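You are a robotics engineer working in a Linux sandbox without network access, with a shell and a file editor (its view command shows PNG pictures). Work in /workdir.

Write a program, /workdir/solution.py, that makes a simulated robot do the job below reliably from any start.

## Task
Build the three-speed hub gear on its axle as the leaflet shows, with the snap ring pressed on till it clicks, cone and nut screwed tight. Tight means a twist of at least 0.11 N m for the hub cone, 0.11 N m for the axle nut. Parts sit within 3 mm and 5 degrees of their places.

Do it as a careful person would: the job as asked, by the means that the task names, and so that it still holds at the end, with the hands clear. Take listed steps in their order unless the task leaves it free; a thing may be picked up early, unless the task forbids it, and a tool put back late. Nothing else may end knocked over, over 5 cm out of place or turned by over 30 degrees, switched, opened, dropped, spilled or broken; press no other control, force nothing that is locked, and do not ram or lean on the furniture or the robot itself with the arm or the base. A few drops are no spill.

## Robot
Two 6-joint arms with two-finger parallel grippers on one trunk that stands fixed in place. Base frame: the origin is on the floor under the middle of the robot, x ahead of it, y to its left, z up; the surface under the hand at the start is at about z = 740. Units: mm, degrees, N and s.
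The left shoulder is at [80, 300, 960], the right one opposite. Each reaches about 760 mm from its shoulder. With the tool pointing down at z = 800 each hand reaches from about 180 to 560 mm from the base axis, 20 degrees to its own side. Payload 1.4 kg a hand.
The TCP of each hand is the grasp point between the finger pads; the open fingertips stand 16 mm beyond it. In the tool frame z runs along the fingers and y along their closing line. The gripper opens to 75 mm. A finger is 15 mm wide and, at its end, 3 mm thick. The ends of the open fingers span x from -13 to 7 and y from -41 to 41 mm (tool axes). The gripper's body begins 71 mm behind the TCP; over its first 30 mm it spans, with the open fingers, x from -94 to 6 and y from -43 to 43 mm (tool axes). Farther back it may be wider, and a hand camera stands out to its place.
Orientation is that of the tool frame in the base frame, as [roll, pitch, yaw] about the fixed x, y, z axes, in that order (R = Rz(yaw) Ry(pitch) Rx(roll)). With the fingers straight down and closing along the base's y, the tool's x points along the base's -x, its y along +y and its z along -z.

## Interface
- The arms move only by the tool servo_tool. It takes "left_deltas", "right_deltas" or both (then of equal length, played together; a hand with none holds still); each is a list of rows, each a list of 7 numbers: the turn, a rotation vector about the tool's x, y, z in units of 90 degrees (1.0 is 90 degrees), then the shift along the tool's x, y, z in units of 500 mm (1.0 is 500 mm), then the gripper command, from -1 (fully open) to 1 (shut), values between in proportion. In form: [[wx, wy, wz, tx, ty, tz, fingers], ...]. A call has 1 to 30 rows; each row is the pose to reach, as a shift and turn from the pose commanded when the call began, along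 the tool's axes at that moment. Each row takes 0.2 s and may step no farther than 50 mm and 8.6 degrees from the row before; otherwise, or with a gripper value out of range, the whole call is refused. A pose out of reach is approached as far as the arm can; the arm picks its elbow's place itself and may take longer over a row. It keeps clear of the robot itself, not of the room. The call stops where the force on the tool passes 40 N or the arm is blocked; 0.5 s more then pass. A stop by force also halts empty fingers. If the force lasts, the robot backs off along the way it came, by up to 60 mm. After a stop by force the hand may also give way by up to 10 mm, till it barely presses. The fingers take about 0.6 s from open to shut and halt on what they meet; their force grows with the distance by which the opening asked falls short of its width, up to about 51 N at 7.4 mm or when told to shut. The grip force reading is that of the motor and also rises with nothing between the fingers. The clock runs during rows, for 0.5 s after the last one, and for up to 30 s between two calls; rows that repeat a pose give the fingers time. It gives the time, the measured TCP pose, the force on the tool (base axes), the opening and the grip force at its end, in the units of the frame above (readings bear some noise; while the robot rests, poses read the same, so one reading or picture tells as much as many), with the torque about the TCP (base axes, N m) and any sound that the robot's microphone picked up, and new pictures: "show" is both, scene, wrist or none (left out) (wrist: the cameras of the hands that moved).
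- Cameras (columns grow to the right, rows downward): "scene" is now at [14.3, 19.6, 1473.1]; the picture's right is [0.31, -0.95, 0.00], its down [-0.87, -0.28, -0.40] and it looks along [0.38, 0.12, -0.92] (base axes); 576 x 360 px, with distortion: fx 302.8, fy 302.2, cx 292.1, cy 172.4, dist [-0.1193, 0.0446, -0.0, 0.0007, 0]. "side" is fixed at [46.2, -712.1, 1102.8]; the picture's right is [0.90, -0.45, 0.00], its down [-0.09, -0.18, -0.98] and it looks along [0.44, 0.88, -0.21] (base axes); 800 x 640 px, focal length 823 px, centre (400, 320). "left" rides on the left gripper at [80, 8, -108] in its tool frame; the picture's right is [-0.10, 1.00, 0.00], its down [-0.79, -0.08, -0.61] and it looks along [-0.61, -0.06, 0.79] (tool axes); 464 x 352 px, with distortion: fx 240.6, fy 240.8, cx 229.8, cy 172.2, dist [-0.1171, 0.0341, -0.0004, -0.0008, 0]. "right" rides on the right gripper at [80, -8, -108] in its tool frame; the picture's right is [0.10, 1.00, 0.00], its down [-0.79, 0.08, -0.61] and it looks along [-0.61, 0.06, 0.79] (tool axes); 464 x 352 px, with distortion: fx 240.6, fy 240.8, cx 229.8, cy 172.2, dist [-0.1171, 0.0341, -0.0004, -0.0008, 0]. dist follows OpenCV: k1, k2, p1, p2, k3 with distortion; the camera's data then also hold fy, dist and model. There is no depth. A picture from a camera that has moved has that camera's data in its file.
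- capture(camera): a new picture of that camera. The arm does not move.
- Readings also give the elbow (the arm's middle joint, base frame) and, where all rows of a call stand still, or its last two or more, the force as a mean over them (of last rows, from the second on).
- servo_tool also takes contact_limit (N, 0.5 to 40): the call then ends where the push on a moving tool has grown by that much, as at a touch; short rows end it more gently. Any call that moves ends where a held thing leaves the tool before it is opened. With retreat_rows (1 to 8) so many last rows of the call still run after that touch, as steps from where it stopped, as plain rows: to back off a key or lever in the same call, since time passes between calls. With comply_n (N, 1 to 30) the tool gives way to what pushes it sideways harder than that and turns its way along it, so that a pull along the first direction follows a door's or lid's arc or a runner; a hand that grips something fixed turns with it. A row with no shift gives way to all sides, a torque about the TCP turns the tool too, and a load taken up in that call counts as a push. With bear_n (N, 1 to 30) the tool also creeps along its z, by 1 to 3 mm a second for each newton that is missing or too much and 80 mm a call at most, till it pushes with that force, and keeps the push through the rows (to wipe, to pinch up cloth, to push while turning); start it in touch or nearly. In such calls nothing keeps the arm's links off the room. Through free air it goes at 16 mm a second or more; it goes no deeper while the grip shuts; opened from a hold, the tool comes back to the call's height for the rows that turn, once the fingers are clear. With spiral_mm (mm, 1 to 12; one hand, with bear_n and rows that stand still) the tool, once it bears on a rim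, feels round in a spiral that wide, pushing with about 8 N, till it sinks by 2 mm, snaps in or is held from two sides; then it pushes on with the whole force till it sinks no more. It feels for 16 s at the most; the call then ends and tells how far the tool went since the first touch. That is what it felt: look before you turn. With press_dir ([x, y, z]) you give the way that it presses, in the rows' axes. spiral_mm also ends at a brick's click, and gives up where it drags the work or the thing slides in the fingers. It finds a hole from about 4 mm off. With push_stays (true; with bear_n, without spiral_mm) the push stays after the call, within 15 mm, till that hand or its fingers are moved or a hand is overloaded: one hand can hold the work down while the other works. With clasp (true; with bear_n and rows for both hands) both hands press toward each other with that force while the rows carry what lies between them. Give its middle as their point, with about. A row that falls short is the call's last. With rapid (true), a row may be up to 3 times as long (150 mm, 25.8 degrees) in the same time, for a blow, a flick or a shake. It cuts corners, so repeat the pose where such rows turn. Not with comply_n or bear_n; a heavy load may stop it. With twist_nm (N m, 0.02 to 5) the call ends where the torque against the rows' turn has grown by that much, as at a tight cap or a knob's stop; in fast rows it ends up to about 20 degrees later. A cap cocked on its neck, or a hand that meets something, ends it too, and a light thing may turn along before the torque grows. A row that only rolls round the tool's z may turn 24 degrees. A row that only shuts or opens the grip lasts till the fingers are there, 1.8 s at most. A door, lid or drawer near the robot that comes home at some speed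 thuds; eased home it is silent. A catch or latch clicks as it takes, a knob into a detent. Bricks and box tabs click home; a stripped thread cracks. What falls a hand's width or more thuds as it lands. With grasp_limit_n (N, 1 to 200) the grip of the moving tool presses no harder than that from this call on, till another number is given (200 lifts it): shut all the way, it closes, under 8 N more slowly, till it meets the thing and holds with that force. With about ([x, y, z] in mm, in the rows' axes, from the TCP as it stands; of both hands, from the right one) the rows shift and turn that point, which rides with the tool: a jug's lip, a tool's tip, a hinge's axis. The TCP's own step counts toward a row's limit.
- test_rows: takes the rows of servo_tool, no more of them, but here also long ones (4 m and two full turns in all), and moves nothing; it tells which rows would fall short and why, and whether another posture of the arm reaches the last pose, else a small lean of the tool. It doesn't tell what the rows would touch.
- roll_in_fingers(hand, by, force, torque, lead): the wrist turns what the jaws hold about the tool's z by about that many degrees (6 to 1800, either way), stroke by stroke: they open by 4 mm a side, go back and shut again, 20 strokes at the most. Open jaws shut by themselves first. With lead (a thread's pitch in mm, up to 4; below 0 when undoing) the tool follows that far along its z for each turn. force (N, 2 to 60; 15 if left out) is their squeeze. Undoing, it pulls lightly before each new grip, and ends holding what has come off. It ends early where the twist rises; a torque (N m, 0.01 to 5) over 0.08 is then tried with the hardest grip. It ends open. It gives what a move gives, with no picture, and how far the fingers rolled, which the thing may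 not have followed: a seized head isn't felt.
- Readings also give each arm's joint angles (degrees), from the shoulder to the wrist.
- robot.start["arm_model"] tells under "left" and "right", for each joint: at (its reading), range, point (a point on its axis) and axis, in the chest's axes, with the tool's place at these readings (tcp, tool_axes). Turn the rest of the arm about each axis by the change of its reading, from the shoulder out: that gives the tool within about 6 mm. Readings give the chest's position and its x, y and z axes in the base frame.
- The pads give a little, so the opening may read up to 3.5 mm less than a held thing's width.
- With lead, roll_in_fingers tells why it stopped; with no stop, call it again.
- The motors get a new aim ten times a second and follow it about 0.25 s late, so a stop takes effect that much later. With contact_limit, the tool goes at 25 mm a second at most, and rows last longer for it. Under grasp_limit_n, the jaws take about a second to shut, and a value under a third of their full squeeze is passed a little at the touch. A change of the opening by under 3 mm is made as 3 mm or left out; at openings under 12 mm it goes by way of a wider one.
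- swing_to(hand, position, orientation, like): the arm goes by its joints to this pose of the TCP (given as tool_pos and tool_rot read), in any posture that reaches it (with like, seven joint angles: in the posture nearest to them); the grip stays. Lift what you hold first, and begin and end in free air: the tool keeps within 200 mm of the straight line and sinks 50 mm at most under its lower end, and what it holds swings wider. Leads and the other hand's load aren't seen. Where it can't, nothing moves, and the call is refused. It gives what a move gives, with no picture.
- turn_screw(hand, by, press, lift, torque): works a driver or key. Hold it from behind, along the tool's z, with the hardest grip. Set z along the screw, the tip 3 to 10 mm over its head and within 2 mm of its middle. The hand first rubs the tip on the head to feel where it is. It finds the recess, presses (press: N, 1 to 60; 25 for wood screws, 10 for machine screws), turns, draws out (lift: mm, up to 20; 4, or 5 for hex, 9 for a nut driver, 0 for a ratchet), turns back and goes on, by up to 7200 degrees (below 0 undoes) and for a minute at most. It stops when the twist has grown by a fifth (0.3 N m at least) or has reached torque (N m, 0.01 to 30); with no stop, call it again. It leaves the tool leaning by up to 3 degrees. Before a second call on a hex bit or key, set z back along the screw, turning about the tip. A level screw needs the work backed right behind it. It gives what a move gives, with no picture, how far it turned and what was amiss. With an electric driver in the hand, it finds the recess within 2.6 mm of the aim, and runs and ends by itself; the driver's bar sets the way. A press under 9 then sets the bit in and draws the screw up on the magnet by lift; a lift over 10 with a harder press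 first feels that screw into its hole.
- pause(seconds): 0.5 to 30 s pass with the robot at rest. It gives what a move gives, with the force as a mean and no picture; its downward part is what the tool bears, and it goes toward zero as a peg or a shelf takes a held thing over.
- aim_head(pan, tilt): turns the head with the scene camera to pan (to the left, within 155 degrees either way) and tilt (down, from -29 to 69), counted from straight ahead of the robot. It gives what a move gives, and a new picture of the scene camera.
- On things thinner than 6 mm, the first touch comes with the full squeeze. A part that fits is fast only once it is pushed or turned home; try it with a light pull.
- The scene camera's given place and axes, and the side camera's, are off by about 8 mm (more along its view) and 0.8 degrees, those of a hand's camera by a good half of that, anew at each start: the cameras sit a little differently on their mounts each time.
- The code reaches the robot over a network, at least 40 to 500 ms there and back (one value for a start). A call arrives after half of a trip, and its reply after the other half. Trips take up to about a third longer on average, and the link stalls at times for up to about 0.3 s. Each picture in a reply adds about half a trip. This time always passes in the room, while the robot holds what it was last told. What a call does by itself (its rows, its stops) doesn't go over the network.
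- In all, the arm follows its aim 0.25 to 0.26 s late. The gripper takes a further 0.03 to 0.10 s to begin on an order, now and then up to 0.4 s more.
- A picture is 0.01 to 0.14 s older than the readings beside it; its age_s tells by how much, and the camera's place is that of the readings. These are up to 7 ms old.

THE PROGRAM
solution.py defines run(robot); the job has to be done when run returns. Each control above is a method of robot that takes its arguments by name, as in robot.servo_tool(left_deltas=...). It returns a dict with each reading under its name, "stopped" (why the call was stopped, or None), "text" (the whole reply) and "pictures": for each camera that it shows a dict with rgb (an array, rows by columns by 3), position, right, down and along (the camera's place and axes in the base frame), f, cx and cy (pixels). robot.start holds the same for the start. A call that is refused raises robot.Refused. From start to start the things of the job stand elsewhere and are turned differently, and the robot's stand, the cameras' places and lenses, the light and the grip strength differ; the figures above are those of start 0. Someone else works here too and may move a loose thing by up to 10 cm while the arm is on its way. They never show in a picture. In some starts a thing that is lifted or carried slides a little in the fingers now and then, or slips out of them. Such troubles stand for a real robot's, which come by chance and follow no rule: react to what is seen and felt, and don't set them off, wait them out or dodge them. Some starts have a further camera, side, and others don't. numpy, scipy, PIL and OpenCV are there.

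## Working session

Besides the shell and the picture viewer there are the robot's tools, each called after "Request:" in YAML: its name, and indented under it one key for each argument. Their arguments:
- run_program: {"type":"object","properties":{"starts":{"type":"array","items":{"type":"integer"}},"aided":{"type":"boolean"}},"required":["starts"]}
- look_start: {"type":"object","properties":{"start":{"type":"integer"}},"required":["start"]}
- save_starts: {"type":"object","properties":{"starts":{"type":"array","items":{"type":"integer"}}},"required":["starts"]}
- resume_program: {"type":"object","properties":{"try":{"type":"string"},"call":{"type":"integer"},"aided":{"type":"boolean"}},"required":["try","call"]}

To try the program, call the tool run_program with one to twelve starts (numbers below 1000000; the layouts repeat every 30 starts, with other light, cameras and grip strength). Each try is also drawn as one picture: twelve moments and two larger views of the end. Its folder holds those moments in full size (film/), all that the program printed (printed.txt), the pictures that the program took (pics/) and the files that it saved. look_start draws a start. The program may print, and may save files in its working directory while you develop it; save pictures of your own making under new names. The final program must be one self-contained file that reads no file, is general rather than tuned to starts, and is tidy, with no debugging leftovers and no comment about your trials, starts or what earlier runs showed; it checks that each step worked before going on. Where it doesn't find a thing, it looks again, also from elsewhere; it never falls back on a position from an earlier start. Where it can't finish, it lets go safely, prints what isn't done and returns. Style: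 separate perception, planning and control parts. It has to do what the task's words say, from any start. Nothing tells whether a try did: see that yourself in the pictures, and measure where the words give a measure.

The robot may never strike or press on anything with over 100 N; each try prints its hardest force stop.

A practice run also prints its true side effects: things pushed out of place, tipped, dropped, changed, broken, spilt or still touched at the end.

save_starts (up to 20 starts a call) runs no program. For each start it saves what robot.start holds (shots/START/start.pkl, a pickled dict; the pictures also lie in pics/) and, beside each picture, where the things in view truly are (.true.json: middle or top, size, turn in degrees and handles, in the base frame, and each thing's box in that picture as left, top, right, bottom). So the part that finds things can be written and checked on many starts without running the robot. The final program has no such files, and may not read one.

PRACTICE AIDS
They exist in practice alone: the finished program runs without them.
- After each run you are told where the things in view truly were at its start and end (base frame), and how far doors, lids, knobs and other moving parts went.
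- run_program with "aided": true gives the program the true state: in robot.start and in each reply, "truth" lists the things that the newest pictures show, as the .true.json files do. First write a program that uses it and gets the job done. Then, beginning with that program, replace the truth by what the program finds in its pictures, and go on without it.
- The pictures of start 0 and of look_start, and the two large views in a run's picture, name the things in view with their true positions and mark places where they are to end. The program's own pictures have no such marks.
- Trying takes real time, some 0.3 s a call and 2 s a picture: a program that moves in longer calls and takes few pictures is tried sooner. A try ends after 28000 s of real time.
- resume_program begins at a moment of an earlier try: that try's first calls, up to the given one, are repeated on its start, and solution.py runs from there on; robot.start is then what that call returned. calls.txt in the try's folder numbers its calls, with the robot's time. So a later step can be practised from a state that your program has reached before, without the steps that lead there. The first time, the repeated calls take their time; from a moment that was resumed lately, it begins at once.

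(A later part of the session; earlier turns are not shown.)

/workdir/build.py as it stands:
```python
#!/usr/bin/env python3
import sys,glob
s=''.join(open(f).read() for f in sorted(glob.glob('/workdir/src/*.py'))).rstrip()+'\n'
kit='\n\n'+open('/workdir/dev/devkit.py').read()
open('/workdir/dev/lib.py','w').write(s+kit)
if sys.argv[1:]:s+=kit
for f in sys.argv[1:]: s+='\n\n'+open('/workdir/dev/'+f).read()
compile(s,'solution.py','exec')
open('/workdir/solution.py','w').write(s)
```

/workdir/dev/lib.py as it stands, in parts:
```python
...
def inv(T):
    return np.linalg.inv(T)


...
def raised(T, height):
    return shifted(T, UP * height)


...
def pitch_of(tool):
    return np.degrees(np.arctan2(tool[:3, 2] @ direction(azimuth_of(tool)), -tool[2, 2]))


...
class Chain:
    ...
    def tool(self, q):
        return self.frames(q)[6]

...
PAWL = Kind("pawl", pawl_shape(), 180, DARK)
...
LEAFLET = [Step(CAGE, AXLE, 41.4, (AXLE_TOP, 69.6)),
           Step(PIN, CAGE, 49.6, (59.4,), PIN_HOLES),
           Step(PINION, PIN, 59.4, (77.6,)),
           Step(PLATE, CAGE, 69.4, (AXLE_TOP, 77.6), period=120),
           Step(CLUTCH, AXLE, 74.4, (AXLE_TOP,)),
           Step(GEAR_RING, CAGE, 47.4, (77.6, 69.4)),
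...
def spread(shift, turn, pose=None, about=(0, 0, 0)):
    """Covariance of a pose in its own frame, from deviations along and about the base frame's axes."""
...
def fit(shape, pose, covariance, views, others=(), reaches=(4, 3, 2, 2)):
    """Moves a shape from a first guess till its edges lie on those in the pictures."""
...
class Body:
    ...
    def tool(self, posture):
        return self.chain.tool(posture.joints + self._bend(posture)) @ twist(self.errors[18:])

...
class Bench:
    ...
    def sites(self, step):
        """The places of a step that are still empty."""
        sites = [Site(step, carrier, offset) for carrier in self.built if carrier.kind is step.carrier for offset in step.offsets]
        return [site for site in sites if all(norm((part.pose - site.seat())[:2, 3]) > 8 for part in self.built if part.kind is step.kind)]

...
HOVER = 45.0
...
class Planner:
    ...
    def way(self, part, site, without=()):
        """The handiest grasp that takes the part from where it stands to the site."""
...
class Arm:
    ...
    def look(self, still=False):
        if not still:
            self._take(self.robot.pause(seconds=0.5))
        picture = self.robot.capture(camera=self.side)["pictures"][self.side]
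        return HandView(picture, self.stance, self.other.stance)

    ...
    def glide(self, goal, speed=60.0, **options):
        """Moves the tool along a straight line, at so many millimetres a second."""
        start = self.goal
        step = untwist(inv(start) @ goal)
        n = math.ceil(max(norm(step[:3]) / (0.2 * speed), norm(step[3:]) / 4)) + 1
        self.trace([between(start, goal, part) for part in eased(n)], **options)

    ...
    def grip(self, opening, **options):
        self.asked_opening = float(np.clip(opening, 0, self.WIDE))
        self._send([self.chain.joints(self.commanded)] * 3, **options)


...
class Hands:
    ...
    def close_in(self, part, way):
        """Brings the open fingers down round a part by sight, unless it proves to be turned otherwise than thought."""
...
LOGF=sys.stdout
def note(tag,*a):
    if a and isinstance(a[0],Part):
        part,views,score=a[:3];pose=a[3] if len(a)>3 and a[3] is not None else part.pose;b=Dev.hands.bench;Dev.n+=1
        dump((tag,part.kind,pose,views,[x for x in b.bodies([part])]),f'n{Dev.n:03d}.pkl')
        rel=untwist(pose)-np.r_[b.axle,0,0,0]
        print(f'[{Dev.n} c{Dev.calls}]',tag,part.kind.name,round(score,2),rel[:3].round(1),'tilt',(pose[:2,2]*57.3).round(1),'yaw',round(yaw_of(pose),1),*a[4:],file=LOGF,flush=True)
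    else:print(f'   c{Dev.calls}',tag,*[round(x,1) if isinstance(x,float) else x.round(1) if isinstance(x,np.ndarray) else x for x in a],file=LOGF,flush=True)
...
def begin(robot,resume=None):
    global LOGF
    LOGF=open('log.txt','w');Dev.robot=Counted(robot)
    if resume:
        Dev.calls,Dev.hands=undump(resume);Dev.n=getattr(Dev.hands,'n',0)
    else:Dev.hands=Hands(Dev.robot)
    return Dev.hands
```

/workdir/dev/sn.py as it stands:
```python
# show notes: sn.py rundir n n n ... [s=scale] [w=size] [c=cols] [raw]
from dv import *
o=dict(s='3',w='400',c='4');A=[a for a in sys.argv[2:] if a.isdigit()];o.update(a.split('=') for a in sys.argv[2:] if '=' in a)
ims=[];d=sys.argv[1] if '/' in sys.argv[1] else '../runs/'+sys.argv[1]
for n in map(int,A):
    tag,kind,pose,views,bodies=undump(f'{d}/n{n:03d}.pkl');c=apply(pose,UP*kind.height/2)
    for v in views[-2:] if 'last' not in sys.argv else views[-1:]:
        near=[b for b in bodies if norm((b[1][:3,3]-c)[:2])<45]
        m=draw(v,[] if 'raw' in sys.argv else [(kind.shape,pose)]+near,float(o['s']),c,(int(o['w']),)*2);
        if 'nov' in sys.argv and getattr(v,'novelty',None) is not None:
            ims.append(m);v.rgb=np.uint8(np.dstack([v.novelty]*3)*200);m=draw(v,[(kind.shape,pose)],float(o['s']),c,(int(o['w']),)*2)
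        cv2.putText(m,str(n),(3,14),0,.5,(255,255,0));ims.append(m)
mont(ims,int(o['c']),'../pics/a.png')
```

Request:
resume_program:
  try: "032_start0"
  call: 675

```text
start 0: the program ran to its end; ended at 1237 s after 124 calls; force stops 0; side effects: hub pawl0 is still touched; picture: runs/035_start0/film.png
truly, at the start (base frame, mm): planet cage middle [369.0, 134.0, 749.0], turned -79.0 degrees; pinion pin middle [384.0, -37.0, 764.0], turned -88.0 degrees; planet pinion middle [455.0, 141.0, 745.0], turned 22.0 degrees; pinion pin middle [385.0, -77.0, 764.0], turned -88.0 degrees; planet pinion middle [498.0, 298.0, 745.0], turned 144.0 degrees; pinion pin middle [387.0, -117.0, 764.0], turned -88.0 degrees; planet pinion middle [307.0, 232.0, 745.0], turned 96.0 degrees; cage plate middle [441.0, -50.0, 762.0], turned -48.0 degrees; sliding clutch middle [444.0, 341.0, 749.0], turned 67.0 degrees; gear ring middle [308.0, 426.0, 760.0], turned -89.0 degrees; clutch spring middle [626.0, -198.0, 749.0], turned -124.0 degrees; pawl middle [251.0, -50.0, 747.0], turned -121.0 degrees; pawl middle [488.0, 14.0, 742.0], turned 155.0 degrees; ball ring middle [590.0, 136.0, 750.0], turned -142.0 degrees; sprocket driver middle [613.0, 18.0, 754.0], turned 65.0 degrees; sprocket middle [464.0, -134.0, 762.0], turned -78.0 degrees
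truly, at the end (base frame, mm): planet cage middle [458.0, 80.0, 791.0], turned 178.0 degrees; sliding clutch middle [458.0, 80.0, 824.0], turned 45.0 degrees; gear ring middle [459.0, 80.0, 808.0], turned -133.0 degrees; clutch spring middle [459.0, 80.0, 843.0], turned -105.0 degrees; pawl middle [425.0, 106.0, 838.0], turned -129.0 degrees; pawl middle [488.0, 14.0, 742.0], turned 155.0 degrees; ball ring middle [590.0, 136.0, 750.0], turned -142.0 degrees; sprocket driver middle [613.0, 18.0, 754.0], turned 65.0 degrees; sprocket middle [464.0, -134.0, 762.0], turned -78.0 degrees; hub ball race middle [435.0, -215.0, 762.0], turned -88.0 degrees; snap ring middle [498.0, -216.0, 762.0], turned -88.0 degrees; hub cone middle [511.0, 229.0, 747.0], turned -62.0 degrees; axle nut middle [367.0, 323.0, 744.0], turned 162.0 degrees; hub parts board middle [449.0, -130.0, 752.0], turned -88.0 degrees; hub leaflet middle [795.0, 85.0, 873.0], turned -92.0 degrees; dust cap middle [363.0, -355.0, 757.0], turned -90.0 degrees
```

```bash
cd /workdir && cat runs/035_start0/log.txt
```

```text
   c675 detour pawl left -20.0 39.4 [426.3 192.6 765.7] 29.8 28
[83 c687] locate pawl 0.7 [-210.2 -127.9    2.2] tilt [-0.  0.] yaw -121.0 [0.7]
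[84 c691] locate pawl 0.74 [-210.3 -127.7    2.9] tilt [-0.2  0. ] yaw -120.0 [0.74]
   c693 closed in [-0.5 -0.7 -1.5]
   c694 gripped 10.8 12
   c699 down 3.0 [-0.8 -0.7  3.4]
   c700 down 1.5 [-0.2 -0.6  1.8]
   c701 down 0.0 [-0.2 -0.6  0.5]
   c702 down -1.5 [-0.4 -0.6 -1.5]
   c703 down -3.0 [-0.5 -0.5 -1.7]
   c704 down -4.5 [-0.5 -0.6 -2.4]
   c705 down -6.0 [-0.7 -0.5 -2.9]
checkpoint moved708 call 708 t 21
   c708 way pawl left 44.0 30.7 1.6
   c708 turn left 40.0 -74.7 15.3 1
   c714 gripped 55.0 56
   c715 turned [0.1 0.5 0.7 0.  0.2 0.1] 46.3
[85 c726] locate pawl 0.73 [-30.9 119.4  -1.4] tilt [ 0.  -0.1] yaw -69.7 [0.73]
[86 c730] locate pawl 0.73 [-30.8 119.2  -1.4] tilt [ 0.  -0.2] yaw -71.5 [0.73]
   c732 closed in [ 0.2 -0.3 -1.4]
   c733 gripped 10.8 12
[87 c745] gauge pawl 0.59 [-16.   12.5 159. ] tilt [ 0.2 -0.7] yaw -133.2 | [0.66 0.69 0.59] 0.9 [10.  -0.1 18.8] [ 1.4 -0.4 47.7 46.6]
   c745 hold [10.  -0.1 18.8] [10.2  0.  23.3]
checkpoint over12 call 745 t 56
[88 c751] gauge pawl 0.38 [-11.7  11.4  87.4] tilt [-0.1  0.7] yaw -133.4 | [0.63 0.67 0.38] 0.86 [ 9.4 -0.2 22.4] [ 1.5 -0.1 47.5 46.6]
   c752 lined [-2.8  0.4 -2.1]
   c753 lined [-1.4  0.  -0.8]
   c754 lined [ 0.5  2.1 -0.1]
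   c755 lined [-0.2 -0.7 -0.4]
   c756 lined [ 0.9 -2.1 -0.1]
   c757 lined [-0.6  0.8 -0.4]
   c758 ENTER pawl 87.4 [ 2.2  1.6 -1.9] [-0.4, 0.8, 3.5]
[89 c762] gauge pawl 0.6 [-13.6  15.1  94.9] tilt [-0.6  0. ] yaw -133.0 | [0.63 0.69 0.6 ] 0.84 [10.1 -0.2 19. ] [ 1.5 -0.1 47.4 45.9]
   c763 lined [ 0.  -0.7  1. ]
   c764 ENTER pawl 87.4 [ 0.2 -0.7 -3.5] [-0.7, -0.3, 1.5]
[90 c767] gauge pawl 0.57 [-9.3  9.8 83.7] tilt [-0.9  0.6] yaw -134.4 | [0.65 0.68 0.57] 0.78 [ 8.2 -0.3 21. ] [ 1.5 -0.2 47.4 46.7]
[91 c771] gauge pawl 0.43 [-11.7  12.2  93.4] tilt [-0.5  0.3] yaw -133.3 | [0.64 0.68 0.43] 0.85 [10.  -0.2 19. ] [ 1.6 -0.1 47.4 45.7]
   c772 lined [ 0.2 -1.   0.2]
   c773 lined [0.1 0.1 0.4]
   c774 ENTER pawl 87.4 [-0.   0.5 -3. ] [-0.3, -0.9, 2.3]
[92 c777] gauge pawl 0.48 [-9.2 10.1 84.7] tilt [-0.2  0.1] yaw -134.5 | [0.65 0.68 0.48] 0.93 [ 8.6 -0.3 21.3] [ 1.5 -0.1 47.3 46.5]
[93 c781] gauge pawl 0.44 [-8.7  9.  91.3] tilt [ 0.2 -0.5] yaw -133.6 | [0.65 0.67 0.44] 0.83 [ 7.9 -0.4 22. ] [ 1.5 -0.  47.3 45.9]
   c782 lined [ 0.6 -0.2 -0.6]
   c783 ENTER pawl 87.4 [ 2.9 -0.6 -1.5] [-1.6, 1.6, 1.4]
[94 c787] gauge pawl 0.54 [-14.5  14.3  93.6] tilt [-0.4  0.5] yaw -134.2 | [0.63 0.7  0.54] 0.76 [ 9.6 -0.3 18.9] [ 1.5 -0.1 47.4 45.8]
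   c788 lined [ 0.3 -2.2  0.3]
   c789 lined [ 0.2  0.  -0.1]
   c790 ENTER pawl 87.4 [ 0.5  0.9 -3.3] [-3.6, -0.2, 5.1]
[95 c793] gauge pawl 0.74 [-5.4  6.8 82.2] tilt [-39.7  38.6] yaw -133.7 | [0.66 0.66 0.74] 0.79 [ 5.6 -0.2 25.6] [ 1.6 -0.2 47.4 46.1]
[96 c797] gauge pawl 0.39 [-5.7  9.  85.5] tilt [-40.   37.9] yaw -133.0 | [0.63 0.71 0.39] 0.9 [ 7.8 -0.2 27.6] [ 1.6  0.  47.3 45.7]
Traceback (most recent call last):
  File "solution.py", line 2248, in run
    if b.sites(step):h.mount(step)
                     ~~~~~~~^^^^^^
  File "solution.py", line 2177, in mount
    self.finish(arm, site, hold)
    ~~~~~~~~~~~^^^^^^^^^^^^^^^^^
  File "solution.py", line 2181, in finish
    self.lower(arm, site, hold)
    ~~~~~~~~~~^^^^^^^^^^^^^^^^^
  File "solution.py", line 2141, in lower
    hold = self.enter(arm, site, entry, hold)
  File "solution.py", line 2117, in enter
    self.line_up(arm, tool(0, offset), 0.7)
    ~~~~~~~~~~~~^^^^^^^^^^^^^^^^^^^^^^^^^^^
  File "solution.py", line 2095, in line_up
    arm.trace([raised(tool, 7)] * 2 + [raised(tool, height) for height in (5, 3.5, 2.5)])
    ~~~~~~~~~^^^^^^^^^^^^^^^^^^^^^^^^^^^^^^^^^^^^^^^^^^^^^^^^^^^^^^^^^^^^^^^^^^^^^^^^^^^^
  File "solution.py", line 1835, in trace
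    self.follow([self.body.joints(pose) for pose in poses], push, **options)
    ~~~~~~~~~~~^^^^^^^^^^^^^^^^^^^^^^^^^^^^^^^^^^^^^^^^^^^^^^^^^^^^^^^^^^^^^
  File "solution.py", line 2231, in _follow
    _f(s,path,*a,**k)
    ~~^^^^^^^^^^^^^^^
  File "solution.py", line 1817, in follow
    self._send(commands, **options)
    ~~~~~~~~~~^^^^^^^^^^^^^^^^^^^^^
  File "solution.py", line 1806, in _send
    self.reset(self.chain.joints(self.reading))
    ~~~~~~~~~~^^^^^^^^^^^^^^^^^^^^^^^^^^^^^^^^^
  File "solution.py", line 1783, in reset
    self._take(self.robot.swing_to(hand=self.side, position=goal[:3, 3].tolist(), orientation=angles.tolist()))
               ~~~~~~~~~~~~~~~~~~~^^^^^^^^^^^^^^^^^^^^^^^^^^^^^^^^^^^^^^^^^^^^^^^^^^^^^^^^^^^^^^^^^^^^^^^^^^^^
  File "solution.py", line 2200, in f
    Dev.calls+=1;o=getattr(s.r,k)(**kw)
                   ~~~~~~~~~~~~~~^^^^^^
Refused: it found no way there; nothing moved
```

```bash
cd /workdir/dev && rm -f ../pics/a.png && python sn.py 035_start0 87 88 89 90 91 92 93 94 95 s=4 w=300 c=6
```

```text
(no output)
```

View /workdir/pics/a.png

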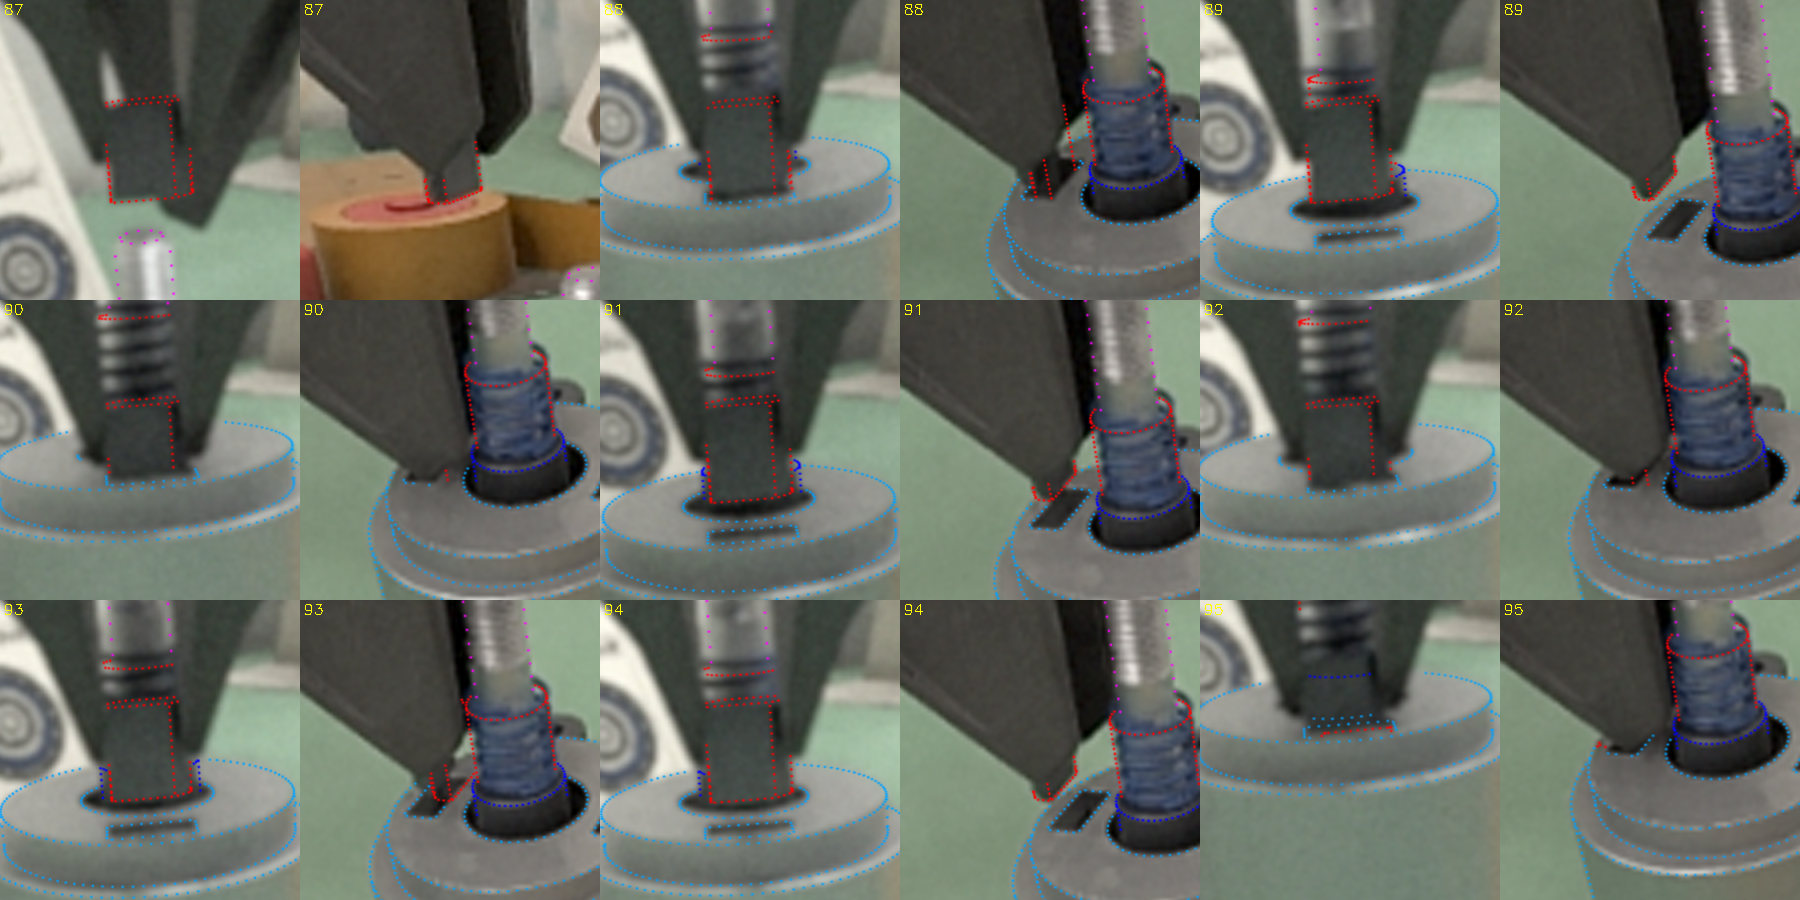

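```bash
cd /workdir/dev && python - <<'E'
import numpy as np
np.set_printoptions(precision=2,suppress=True,linewidth=200)
M=np.loadtxt('../runs/035_start0/moves.txt')
for r in M:
    if r[1]==1 and (746<=r[0]<=790 or 727<=r[0]<=735):
        aim,trim,lead,q,play=r[4:].reshape(5,6)
        print(int(r[0]),int(r[3]),'q-aim',(q-aim)[[0,1,2,3,4,5]],'lead',lead[[0,1,3,4,5]],'trim',trim[[0,1,2,3,4]],'aim',aim[[0,3,4]])
E
```

```text
727 3 q-aim [-0.08 -0.04  0.16 -0.15  0.29  0.3 ] lead [-0.14  0.31  0.64 -0.53 -0.57] trim [ 0.  0. -0. -0. -0.] aim [-25.28   7.7  -29.46]
728 4 q-aim [-0.16  0.18 -0.02 -0.07  0.11 -0.13] lead [-0.14  0.31 -0.64 -0.52 -0.57] trim [ 0.  0. -0. -0. -0.] aim [-25.28   0.64 -29.46]
731 2 q-aim [ 0.01  0.3  -0.17  0.17 -0.15 -0.3 ] lead [ 0.14  0.31 -0.64  0.53  0.57] trim [ 0.  0. -0. -0. -0.] aim [-24.95  -2.54 -28.27]
732 3 q-aim [ 0.17  0.4  -0.31  0.16  0.24 -0.02] lead [ 0.14  0.31 -0.64  0.53  0.57] trim [ 0.  0. -0. -0. -0.] aim [-24.95  -4.68 -28.27]
734 5 q-aim [-0.01  0.17 -0.02 -0.17  0.28  0.21] lead [ 0.14 -0.31  0.64  0.52  0.57] trim [ 0.  0. -0. -0. -0.] aim [-24.95   6.29 -28.27]
746 2 q-aim [-0.11  0.3  -0.08 -0.04 -0.24 -0.32] lead [ 0.14  0.31 -0.64  0.53 -0.57] trim [-0.   -0.   -0.    0.12 -0.  ] aim [-24.2   25.04  13.8 ]
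747 6 q-aim [-0.06 -0.11 -0.12  0.62 -0.1  -0.37] lead [ 0.12  0.31 -0.64  0.51 -0.57] trim [-0.   -0.   -0.    0.12 -0.  ] aim [-24.21  11.39  13.8 ]
748 3 q-aim [ 0.05  0.11  0.02  0.18 -0.04 -0.25] lead [-0.14  0.31 -0.64 -0.53 -0.57] trim [-0.   -0.   -0.    0.12 -0.  ] aim [-24.46  10.67  13.63]
752 5 q-aim [ 0.06 -0.05  0.29 -0.17 -0.12 -0.23] lead [-0.14  0.31 -0.64 -0.53 -0.01] trim [-0.   -0.   -0.    0.12 -0.  ] aim [-24.56  12.42  13.06]
753 5 q-aim [-0.08  0.08  0.    0.4  -0.33  0.15] lead [-0.14  0.31 -0.64 -0.53  0.57] trim [-0.11  0.   -0.21  0.08  0.  ] aim [-24.67  12.37  13.06]
754 5 q-aim [ 0.37  0.29 -0.32  0.31 -0.09  0.27] lead [ 0.01  0.31 -0.64 -0.02 -0.1 ] trim [-0.1  -0.01 -0.17 -0.1   0.06] aim [-24.65  12.19  13.13]
755 5 q-aim [0.1  0.13 0.04 0.1  0.26 0.11] lead [-0.14  0.31 -0.64  0.53 -0.57] trim [-0.18 -0.15  0.09 -0.3   0.14] aim [-24.74  11.99  13.21]
756 5 q-aim [-0.09  0.16  0.09 -0.14  0.12 -0.02] lead [-0.14  0.31 -0.64 -0.18 -0.51] trim [-0.2  -0.16  0.06 -0.27  0.06] aim [-24.75  12.02  13.12]
757 5 q-aim [ 0.32  0.22 -0.1   0.13 -0.03  0.11] lead [ 0.14  0.31 -0.64 -0.53  0.18] trim [-0.1  -0.18 -0.   -0.1  -0.12] aim [-24.66  12.19  12.95]
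758 7 q-aim [-0.01  0.1  -0.08 -0.43 -0.29  0.06] lead [-0.1   0.31 -0.64 -0.45  0.04] trim [-0.13 -0.19  0.01 -0.14 -0.11] aim [-24.69  10.57  12.96]
759 3 q-aim [-0.05 -0.12  0.15 -0.03 -0.38  0.05] lead [-0.14 -0.31  0.64 -0.53 -0.05] trim [-0.13 -0.19  0.01 -0.14 -0.11] aim [-24.7   12.62  12.95]
763 5 q-aim [ 0.11  0.05 -0.11  0.22  0.06  0.05] lead [ 0.14  0.31 -0.64  0.53  0.57] trim [-0.13 -0.19  0.01 -0.14 -0.11] aim [-24.63  12.7   13.52]
764 7 q-aim [ 0.14  0.11  0.04 -0.04  0.24  0.2 ] lead [ 0.14  0.31 -0.64  0.53  0.57] trim [-0.13 -0.19  0.01 -0.14 -0.11] aim [-24.62  11.14  13.52]
768 3 q-aim [-0.07  0.19 -0.23  0.39 -0.02  0.04] lead [-0.14 -0.31  0.64 -0.53 -0.57] trim [-0.13 -0.19  0.01 -0.14 -0.11] aim [-24.88  12.92  12.81]
772 5 q-aim [ 0.1   0.19 -0.07  0.08  0.2   0.21] lead [ 0.14  0.31 -0.64  0.53  0.57] trim [-0.13 -0.19  0.01 -0.14 -0.11] aim [-24.66  13.85  13.5 ]
773 5 q-aim [ 0.2   0.09 -0.09  0.09  0.2   0.2 ] lead [ 0.14  0.31 -0.64  0.53  0.22] trim [-0.08 -0.17  0.01 -0.16 -0.1 ] aim [-24.61  13.83  13.51]
774 7 q-aim [ 0.13  0.08 -0.09  0.15  0.41  0.23] lead [ 0.14  0.31 -0.64  0.53  0.23] trim [-0.08 -0.17  0.01 -0.16 -0.1 ] aim [-24.61  12.28  13.51]
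778 3 q-aim [-0.17  0.23 -0.08  0.13 -0.24  0.16] lead [-0.14 -0.31  0.64 -0.53 -0.57] trim [-0.08 -0.17  0.01 -0.16 -0.1 ] aim [-24.94  14.04  12.8 ]
782 5 q-aim [ 0.15  0.21  0.22 -0.46  0.15  0.  ] lead [ 0.14  0.31 -0.64  0.53  0.57] trim [-0.08 -0.17  0.01 -0.16 -0.1 ] aim [-24.53  12.65  13.56]
783 7 q-aim [ 0.18  0.09  0.02 -0.8   0.46  0.08] lead [ 0.14  0.31 -0.64  0.53  0.57] trim [-0.08 -0.17  0.01 -0.16 -0.1 ] aim [-24.53  11.07  13.56]
784 3 q-aim [ 0.3  -0.01  0.33 -0.38  0.38  0.11] lead [ 0.14 -0.31  0.64  0.53  0.57] trim [-0.08 -0.17  0.01 -0.16 -0.1 ] aim [-24.47  13.19  13.61]
788 5 q-aim [-0.3   0.2  -0.23  0.4   0.05  0.11] lead [-0.14  0.31 -0.64 -0.03  0.57] trim [-0.08 -0.17  0.01 -0.16 -0.1 ] aim [-24.55  13.43  13.54]
789 5 q-aim [ 0.03  0.22 -0.03  0.13 -0.03  0.12] lead [ 0.14  0.31 -0.64 -0.35  0.57] trim [ 0.07 -0.16  0.11 -0.38 -0.14] aim [-24.4   13.21  13.5 ]
790 7 q-aim [0.13 0.   0.01 0.16 0.2  0.17] lead [ 0.14  0.31 -0.64 -0.35  0.57] trim [ 0.07 -0.16  0.11 -0.38 -0.14] aim [-24.4   11.66  13.5 ]
```

```bash
cd /workdir/dev && cat > x2.py <<'E'
def run(robot):
    h=begin(robot,'/workdir/runs/035_start0/cp_moved708.pkl');b=h.bench
    try:
        site=b.sites(LEAFLET[7])[0]
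        part=[p for p in b.loose if p.kind is PAWL and not p.lying][0];way=h.planner.way(part,site);arm=way.arm
        h.close_in(part,way)
        def shot(tag,pose=None):
            v=arm.look();v.slack=.01;pose=part.pose if pose is None else arm.tool@pose
            f=fit(PAWL.shape,pose,spread(2,1),[v]);note(tag,part,[v],f.score,pose,(f.pose-pose)[:3,3].round(2),arm.tool[:3,3].round(2),round(pitch_of(arm.tool),2),arm.play.round(1),arm.opening)
        shot('before');hold=inv(arm.tool)@part.pose
        arm.grip(18);shot('half',hold)
        arm.grip(0,grasp_limit_n=40);shot('gripped',hold)
        arm.glide(raised(arm.goal,4));shot('up4',hold)
        arm.glide(raised(arm.goal,HOVER));shot('lifted',hold)
    except Exception:
        traceback.print_exc(file=LOGF)
    LOGF.flush()
E
cd .. && ./build.py x2.py
```

```text
(no output)
```

Request:
resume_program:
  try: "035_start0"
  call: 708

```text
start 0: the program ran to its end; ended at 1146 s after 34 calls; force stops 0; side effects: hub pawl0 is still touched; picture: runs/036_start0/film.png
truly, at the start (base frame, mm): planet cage middle [369.0, 134.0, 749.0], turned -79.0 degrees; pinion pin middle [384.0, -37.0, 764.0], turned -88.0 degrees; planet pinion middle [455.0, 141.0, 745.0], turned 22.0 degrees; pinion pin middle [385.0, -77.0, 764.0], turned -88.0 degrees; planet pinion middle [498.0, 298.0, 745.0], turned 144.0 degrees; pinion pin middle [387.0, -117.0, 764.0], turned -88.0 degrees; planet pinion middle [307.0, 232.0, 745.0], turned 96.0 degrees; cage plate middle [441.0, -50.0, 762.0], turned -48.0 degrees; sliding clutch middle [444.0, 341.0, 749.0], turned 67.0 degrees; gear ring middle [308.0, 426.0, 760.0], turned -89.0 degrees; clutch spring middle [626.0, -198.0, 749.0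], turned -124.0 degrees; pawl middle [251.0, -50.0, 747.0], turned -121.0 degrees; pawl middle [488.0, 14.0, 742.0], turned 155.0 degrees; ball ring middle [590.0, 136.0, 750.0], turned -142.0 degrees; sprocket driver middle [613.0, 18.0, 754.0], turned 65.0 degrees; sprocket middle [464.0, -134.0, 762.0], turned -78.0 degrees
truly, at the end (base frame, mm): planet cage middle [458.0, 80.0, 791.0], turned 164.0 degrees; sliding clutch middle [458.0, 80.0, 824.0], turned 38.0 degrees; gear ring middle [459.0, 79.0, 808.0], turned -171.0 degrees; clutch spring middle [458.0, 80.0, 843.0], turned -93.0 degrees; pawl middle [422.0, 199.0, 796.0], turned -71.0 degrees; pawl middle [488.0, 14.0, 742.0], turned 155.0 degrees; ball ring middle [590.0, 136.0, 750.0], turned -142.0 degrees; sprocket driver middle [613.0, 18.0, 754.0], turned 65.0 degrees; sprocket middle [464.0, -134.0, 762.0], turned -78.0 degrees; hub ball race middle [435.0, -215.0, 762.0], turned -88.0 degrees; snap ring middle [498.0, -216.0, 762.0], turned -88.0 degrees; hub cone middle [511.0, 229.0, 747.0], turned -62.0 degrees; axle nut middle [367.0, 323.0, 744.0], turned 162.0 degrees; pedal frame middle [368.0, -450.0, 782.0], turned -84.0 degrees; dust cap middle [363.0, -355.0, 757.0], turned -90.0 degrees; rubber tread middle [473.0, -396.0, 774.0], turned -96.0 degrees
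```

```bash
cd /workdir && cat runs/036_start0/log.txt; cd dev; rm -f ../pics/a.png;  python sn.py 036_start0 85 86 87 88 89 90 91 s=6 w=400 c=4 last
```

```text
[85 c717] locate pawl 0.67 [-32.2 118.7  -1.7] tilt [-0.1 -0.1] yaw -74.2 [0.67]
[86 c721] locate pawl 0.68 [-32.2 118.6  -1.4] tilt [-0.1 -0.2] yaw -74.0 [0.68]
   c725 closed in [-1.7  1.5  0.1]
   c728 closed in [-1.2  0.3 -1. ]
[87 c730] before pawl 0.75 [-32.2 118.6  -1.4] tilt [-0.1 -0.2] yaw -74.0 [1.97 0.62 0.61] [415.82 189.93 761.63] 43.57 [ 0.9  1.   1.  -1.   0.3 -1. ] 27.6
[88 c733] half pawl 0.75 [-32.5 118.7  -1.9] tilt [-0.1 -0.2] yaw -74.0 [2.2  0.06 1.05] [415.58 190.04 761.07] 43.53 [ 0.5  1.   1.  -1.  -0.4 -0.6] 18.4
[89 c736] gripped pawl 0.71 [-32.5 118.6  -2. ] tilt [-0.1 -0.1] yaw -74.0 [1.72 0.31 1.39] [415.53 189.94 761.04] 43.52 [ 0.9  0.8  1.  -0.7 -0.7 -1. ] 10.8
[90 c739] up4 pawl 0.71 [-33.  119.1   2.2] tilt [ 0.2 -0.3] yaw -74.0 [2.38 0.43 1.3 ] [415.12 190.32 765.2 ] 43.3 [ 0.3 -0.9 -1.   1.   0.5 -0.4] 10.8
[91 c742] lifted pawl 0.74 [-33.2 119.5  47. ] tilt [-0.1 -0.2] yaw -74.0 [1.22 0.1  1.9 ] [414.83 190.79 809.99] 43.56 [ 0.2 -1.  -0.5  1.   0.6  0.2] 10.8
```

View /workdir/pics/a.png

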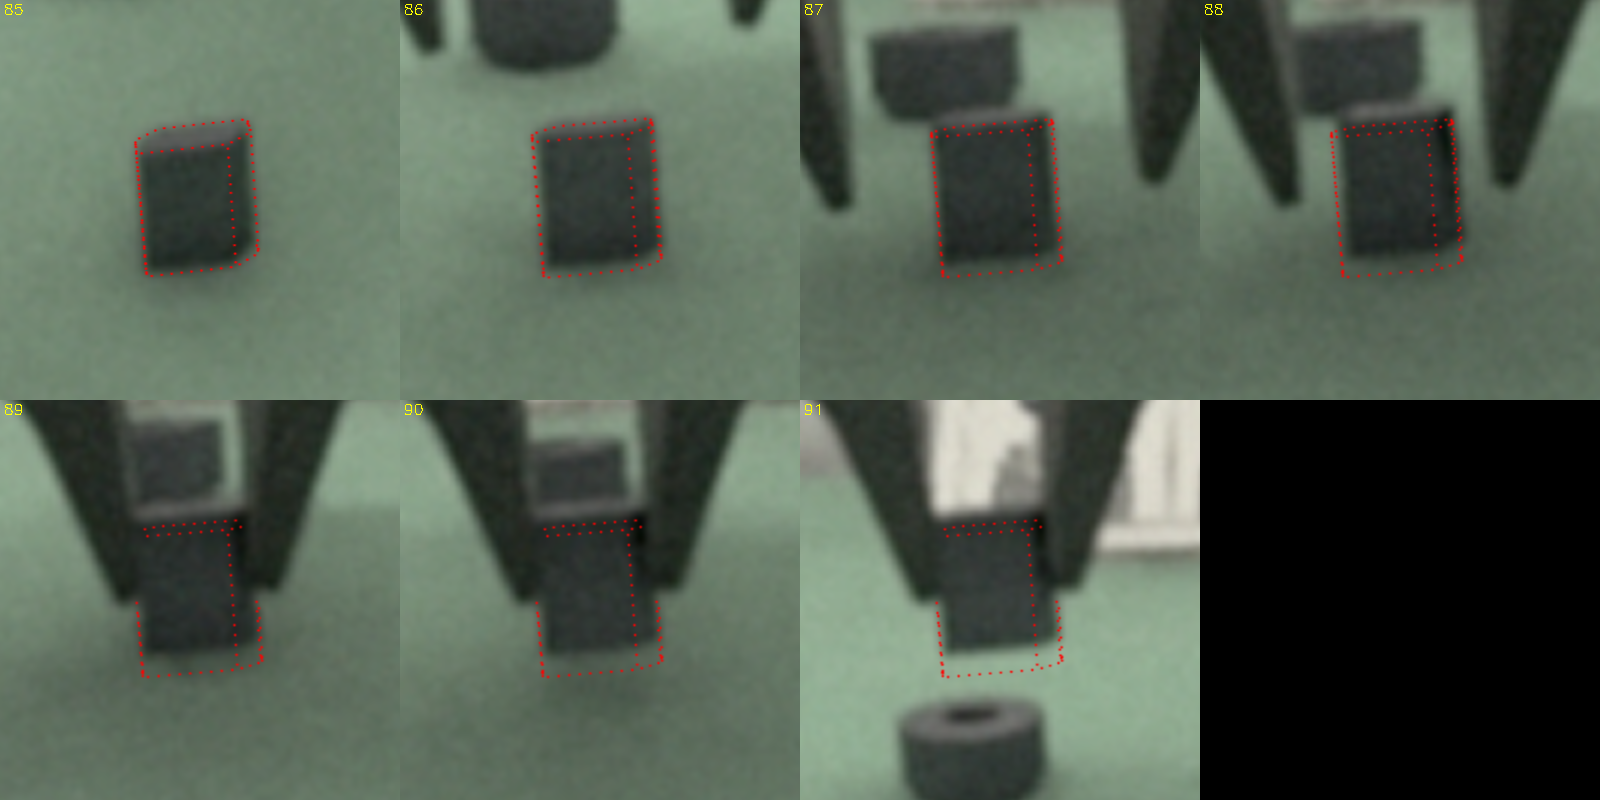

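```bash
cd /workdir/dev && cat t6.py; ls ../runs/035_start0/*.pkl ../runs/032_start0/*.pkl | xargs -n1 basename | tr '\n' ' '; du -sh ../runs; df -h /workdir | tail -1
```

```text
# offline re-gauge: t6.py run:n ...   (hold taken from a nominal grasp)
from dv import *
import time
ims=[]
for a in sys.argv[1:]:
    run,n=a.split(':');tag,kind,pose,views,bodies=undump(f'../runs/{run}_start0/n{int(n):03d}.pkl')
    h=undump('../runs/028_start0/cp_built10.pkl')[1];b=h.bench
    near=[x for x in bodies if norm(x[1][:2,3]-b.axle[:2])<25]
    b.built=[Part(type('K',(),dict(shape=s)),T) for s,T in near]
    for v in views:
        v.update()
        if not hasattr(v,'attention'):v.attention=None;v.novelty=np.full(v.rgb.shape[:2],.5)
    tool=views[0].blockers[0][1]
    nominal=inv(grasp(kind,np.zeros(3),azimuth_of(tool)-yaw_of(pose),pitch_of(tool)))
    t=time.time();g=Gauge(b,views,apply(tool,FINGERTIP[0]));part=Part(kind,pose)
    g.register(part,nominal);t1=time.time();hold=g.find_held(kind,nominal,9);t2=time.time();g.add_held(part,hold);g.solve();r=g.riders[part]
    H=inv(g.tool)@r.pose
    print(a,kind.name,'hold',H[:3,3].round(1),'search',hold[:3,3].round(1),'swing',untwist(inv(nominal)@H)[3:].round(0),'rel',(r.pose[:3,3]-b.axle).round(1),'old',(pose[:3,3]-b.axle).round(1),'sc %.2f fing %.2f'%(r.score,g.fingers.score),'t %.1f %.1f %.1f'%(t1-t,t2-t1,time.time()-t2))
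    for v in views:ims.append(draw(v,[(kind.shape,r.pose)],4,apply(r.pose,UP*kind.height/2),(210,240)))
mont(ims,8,'../pics/a.png')
cp_built11.pkl cp_over11.pkl n077.pkl n078.pkl n079.pkl n080.pkl n081.pkl n082.pkl n083.pkl cp_moved708.pkl cp_over12.pkl n083.pkl n084.pkl n085.pkl n086.pkl n087.pkl n088.pkl n089.pkl n090.pkl n091.pkl n092.pkl n093.pkl n094.pkl n095.pkl n096.pkl 1.1G	../runs
/dev/vda        252G  3.0G   79G   4% /
```

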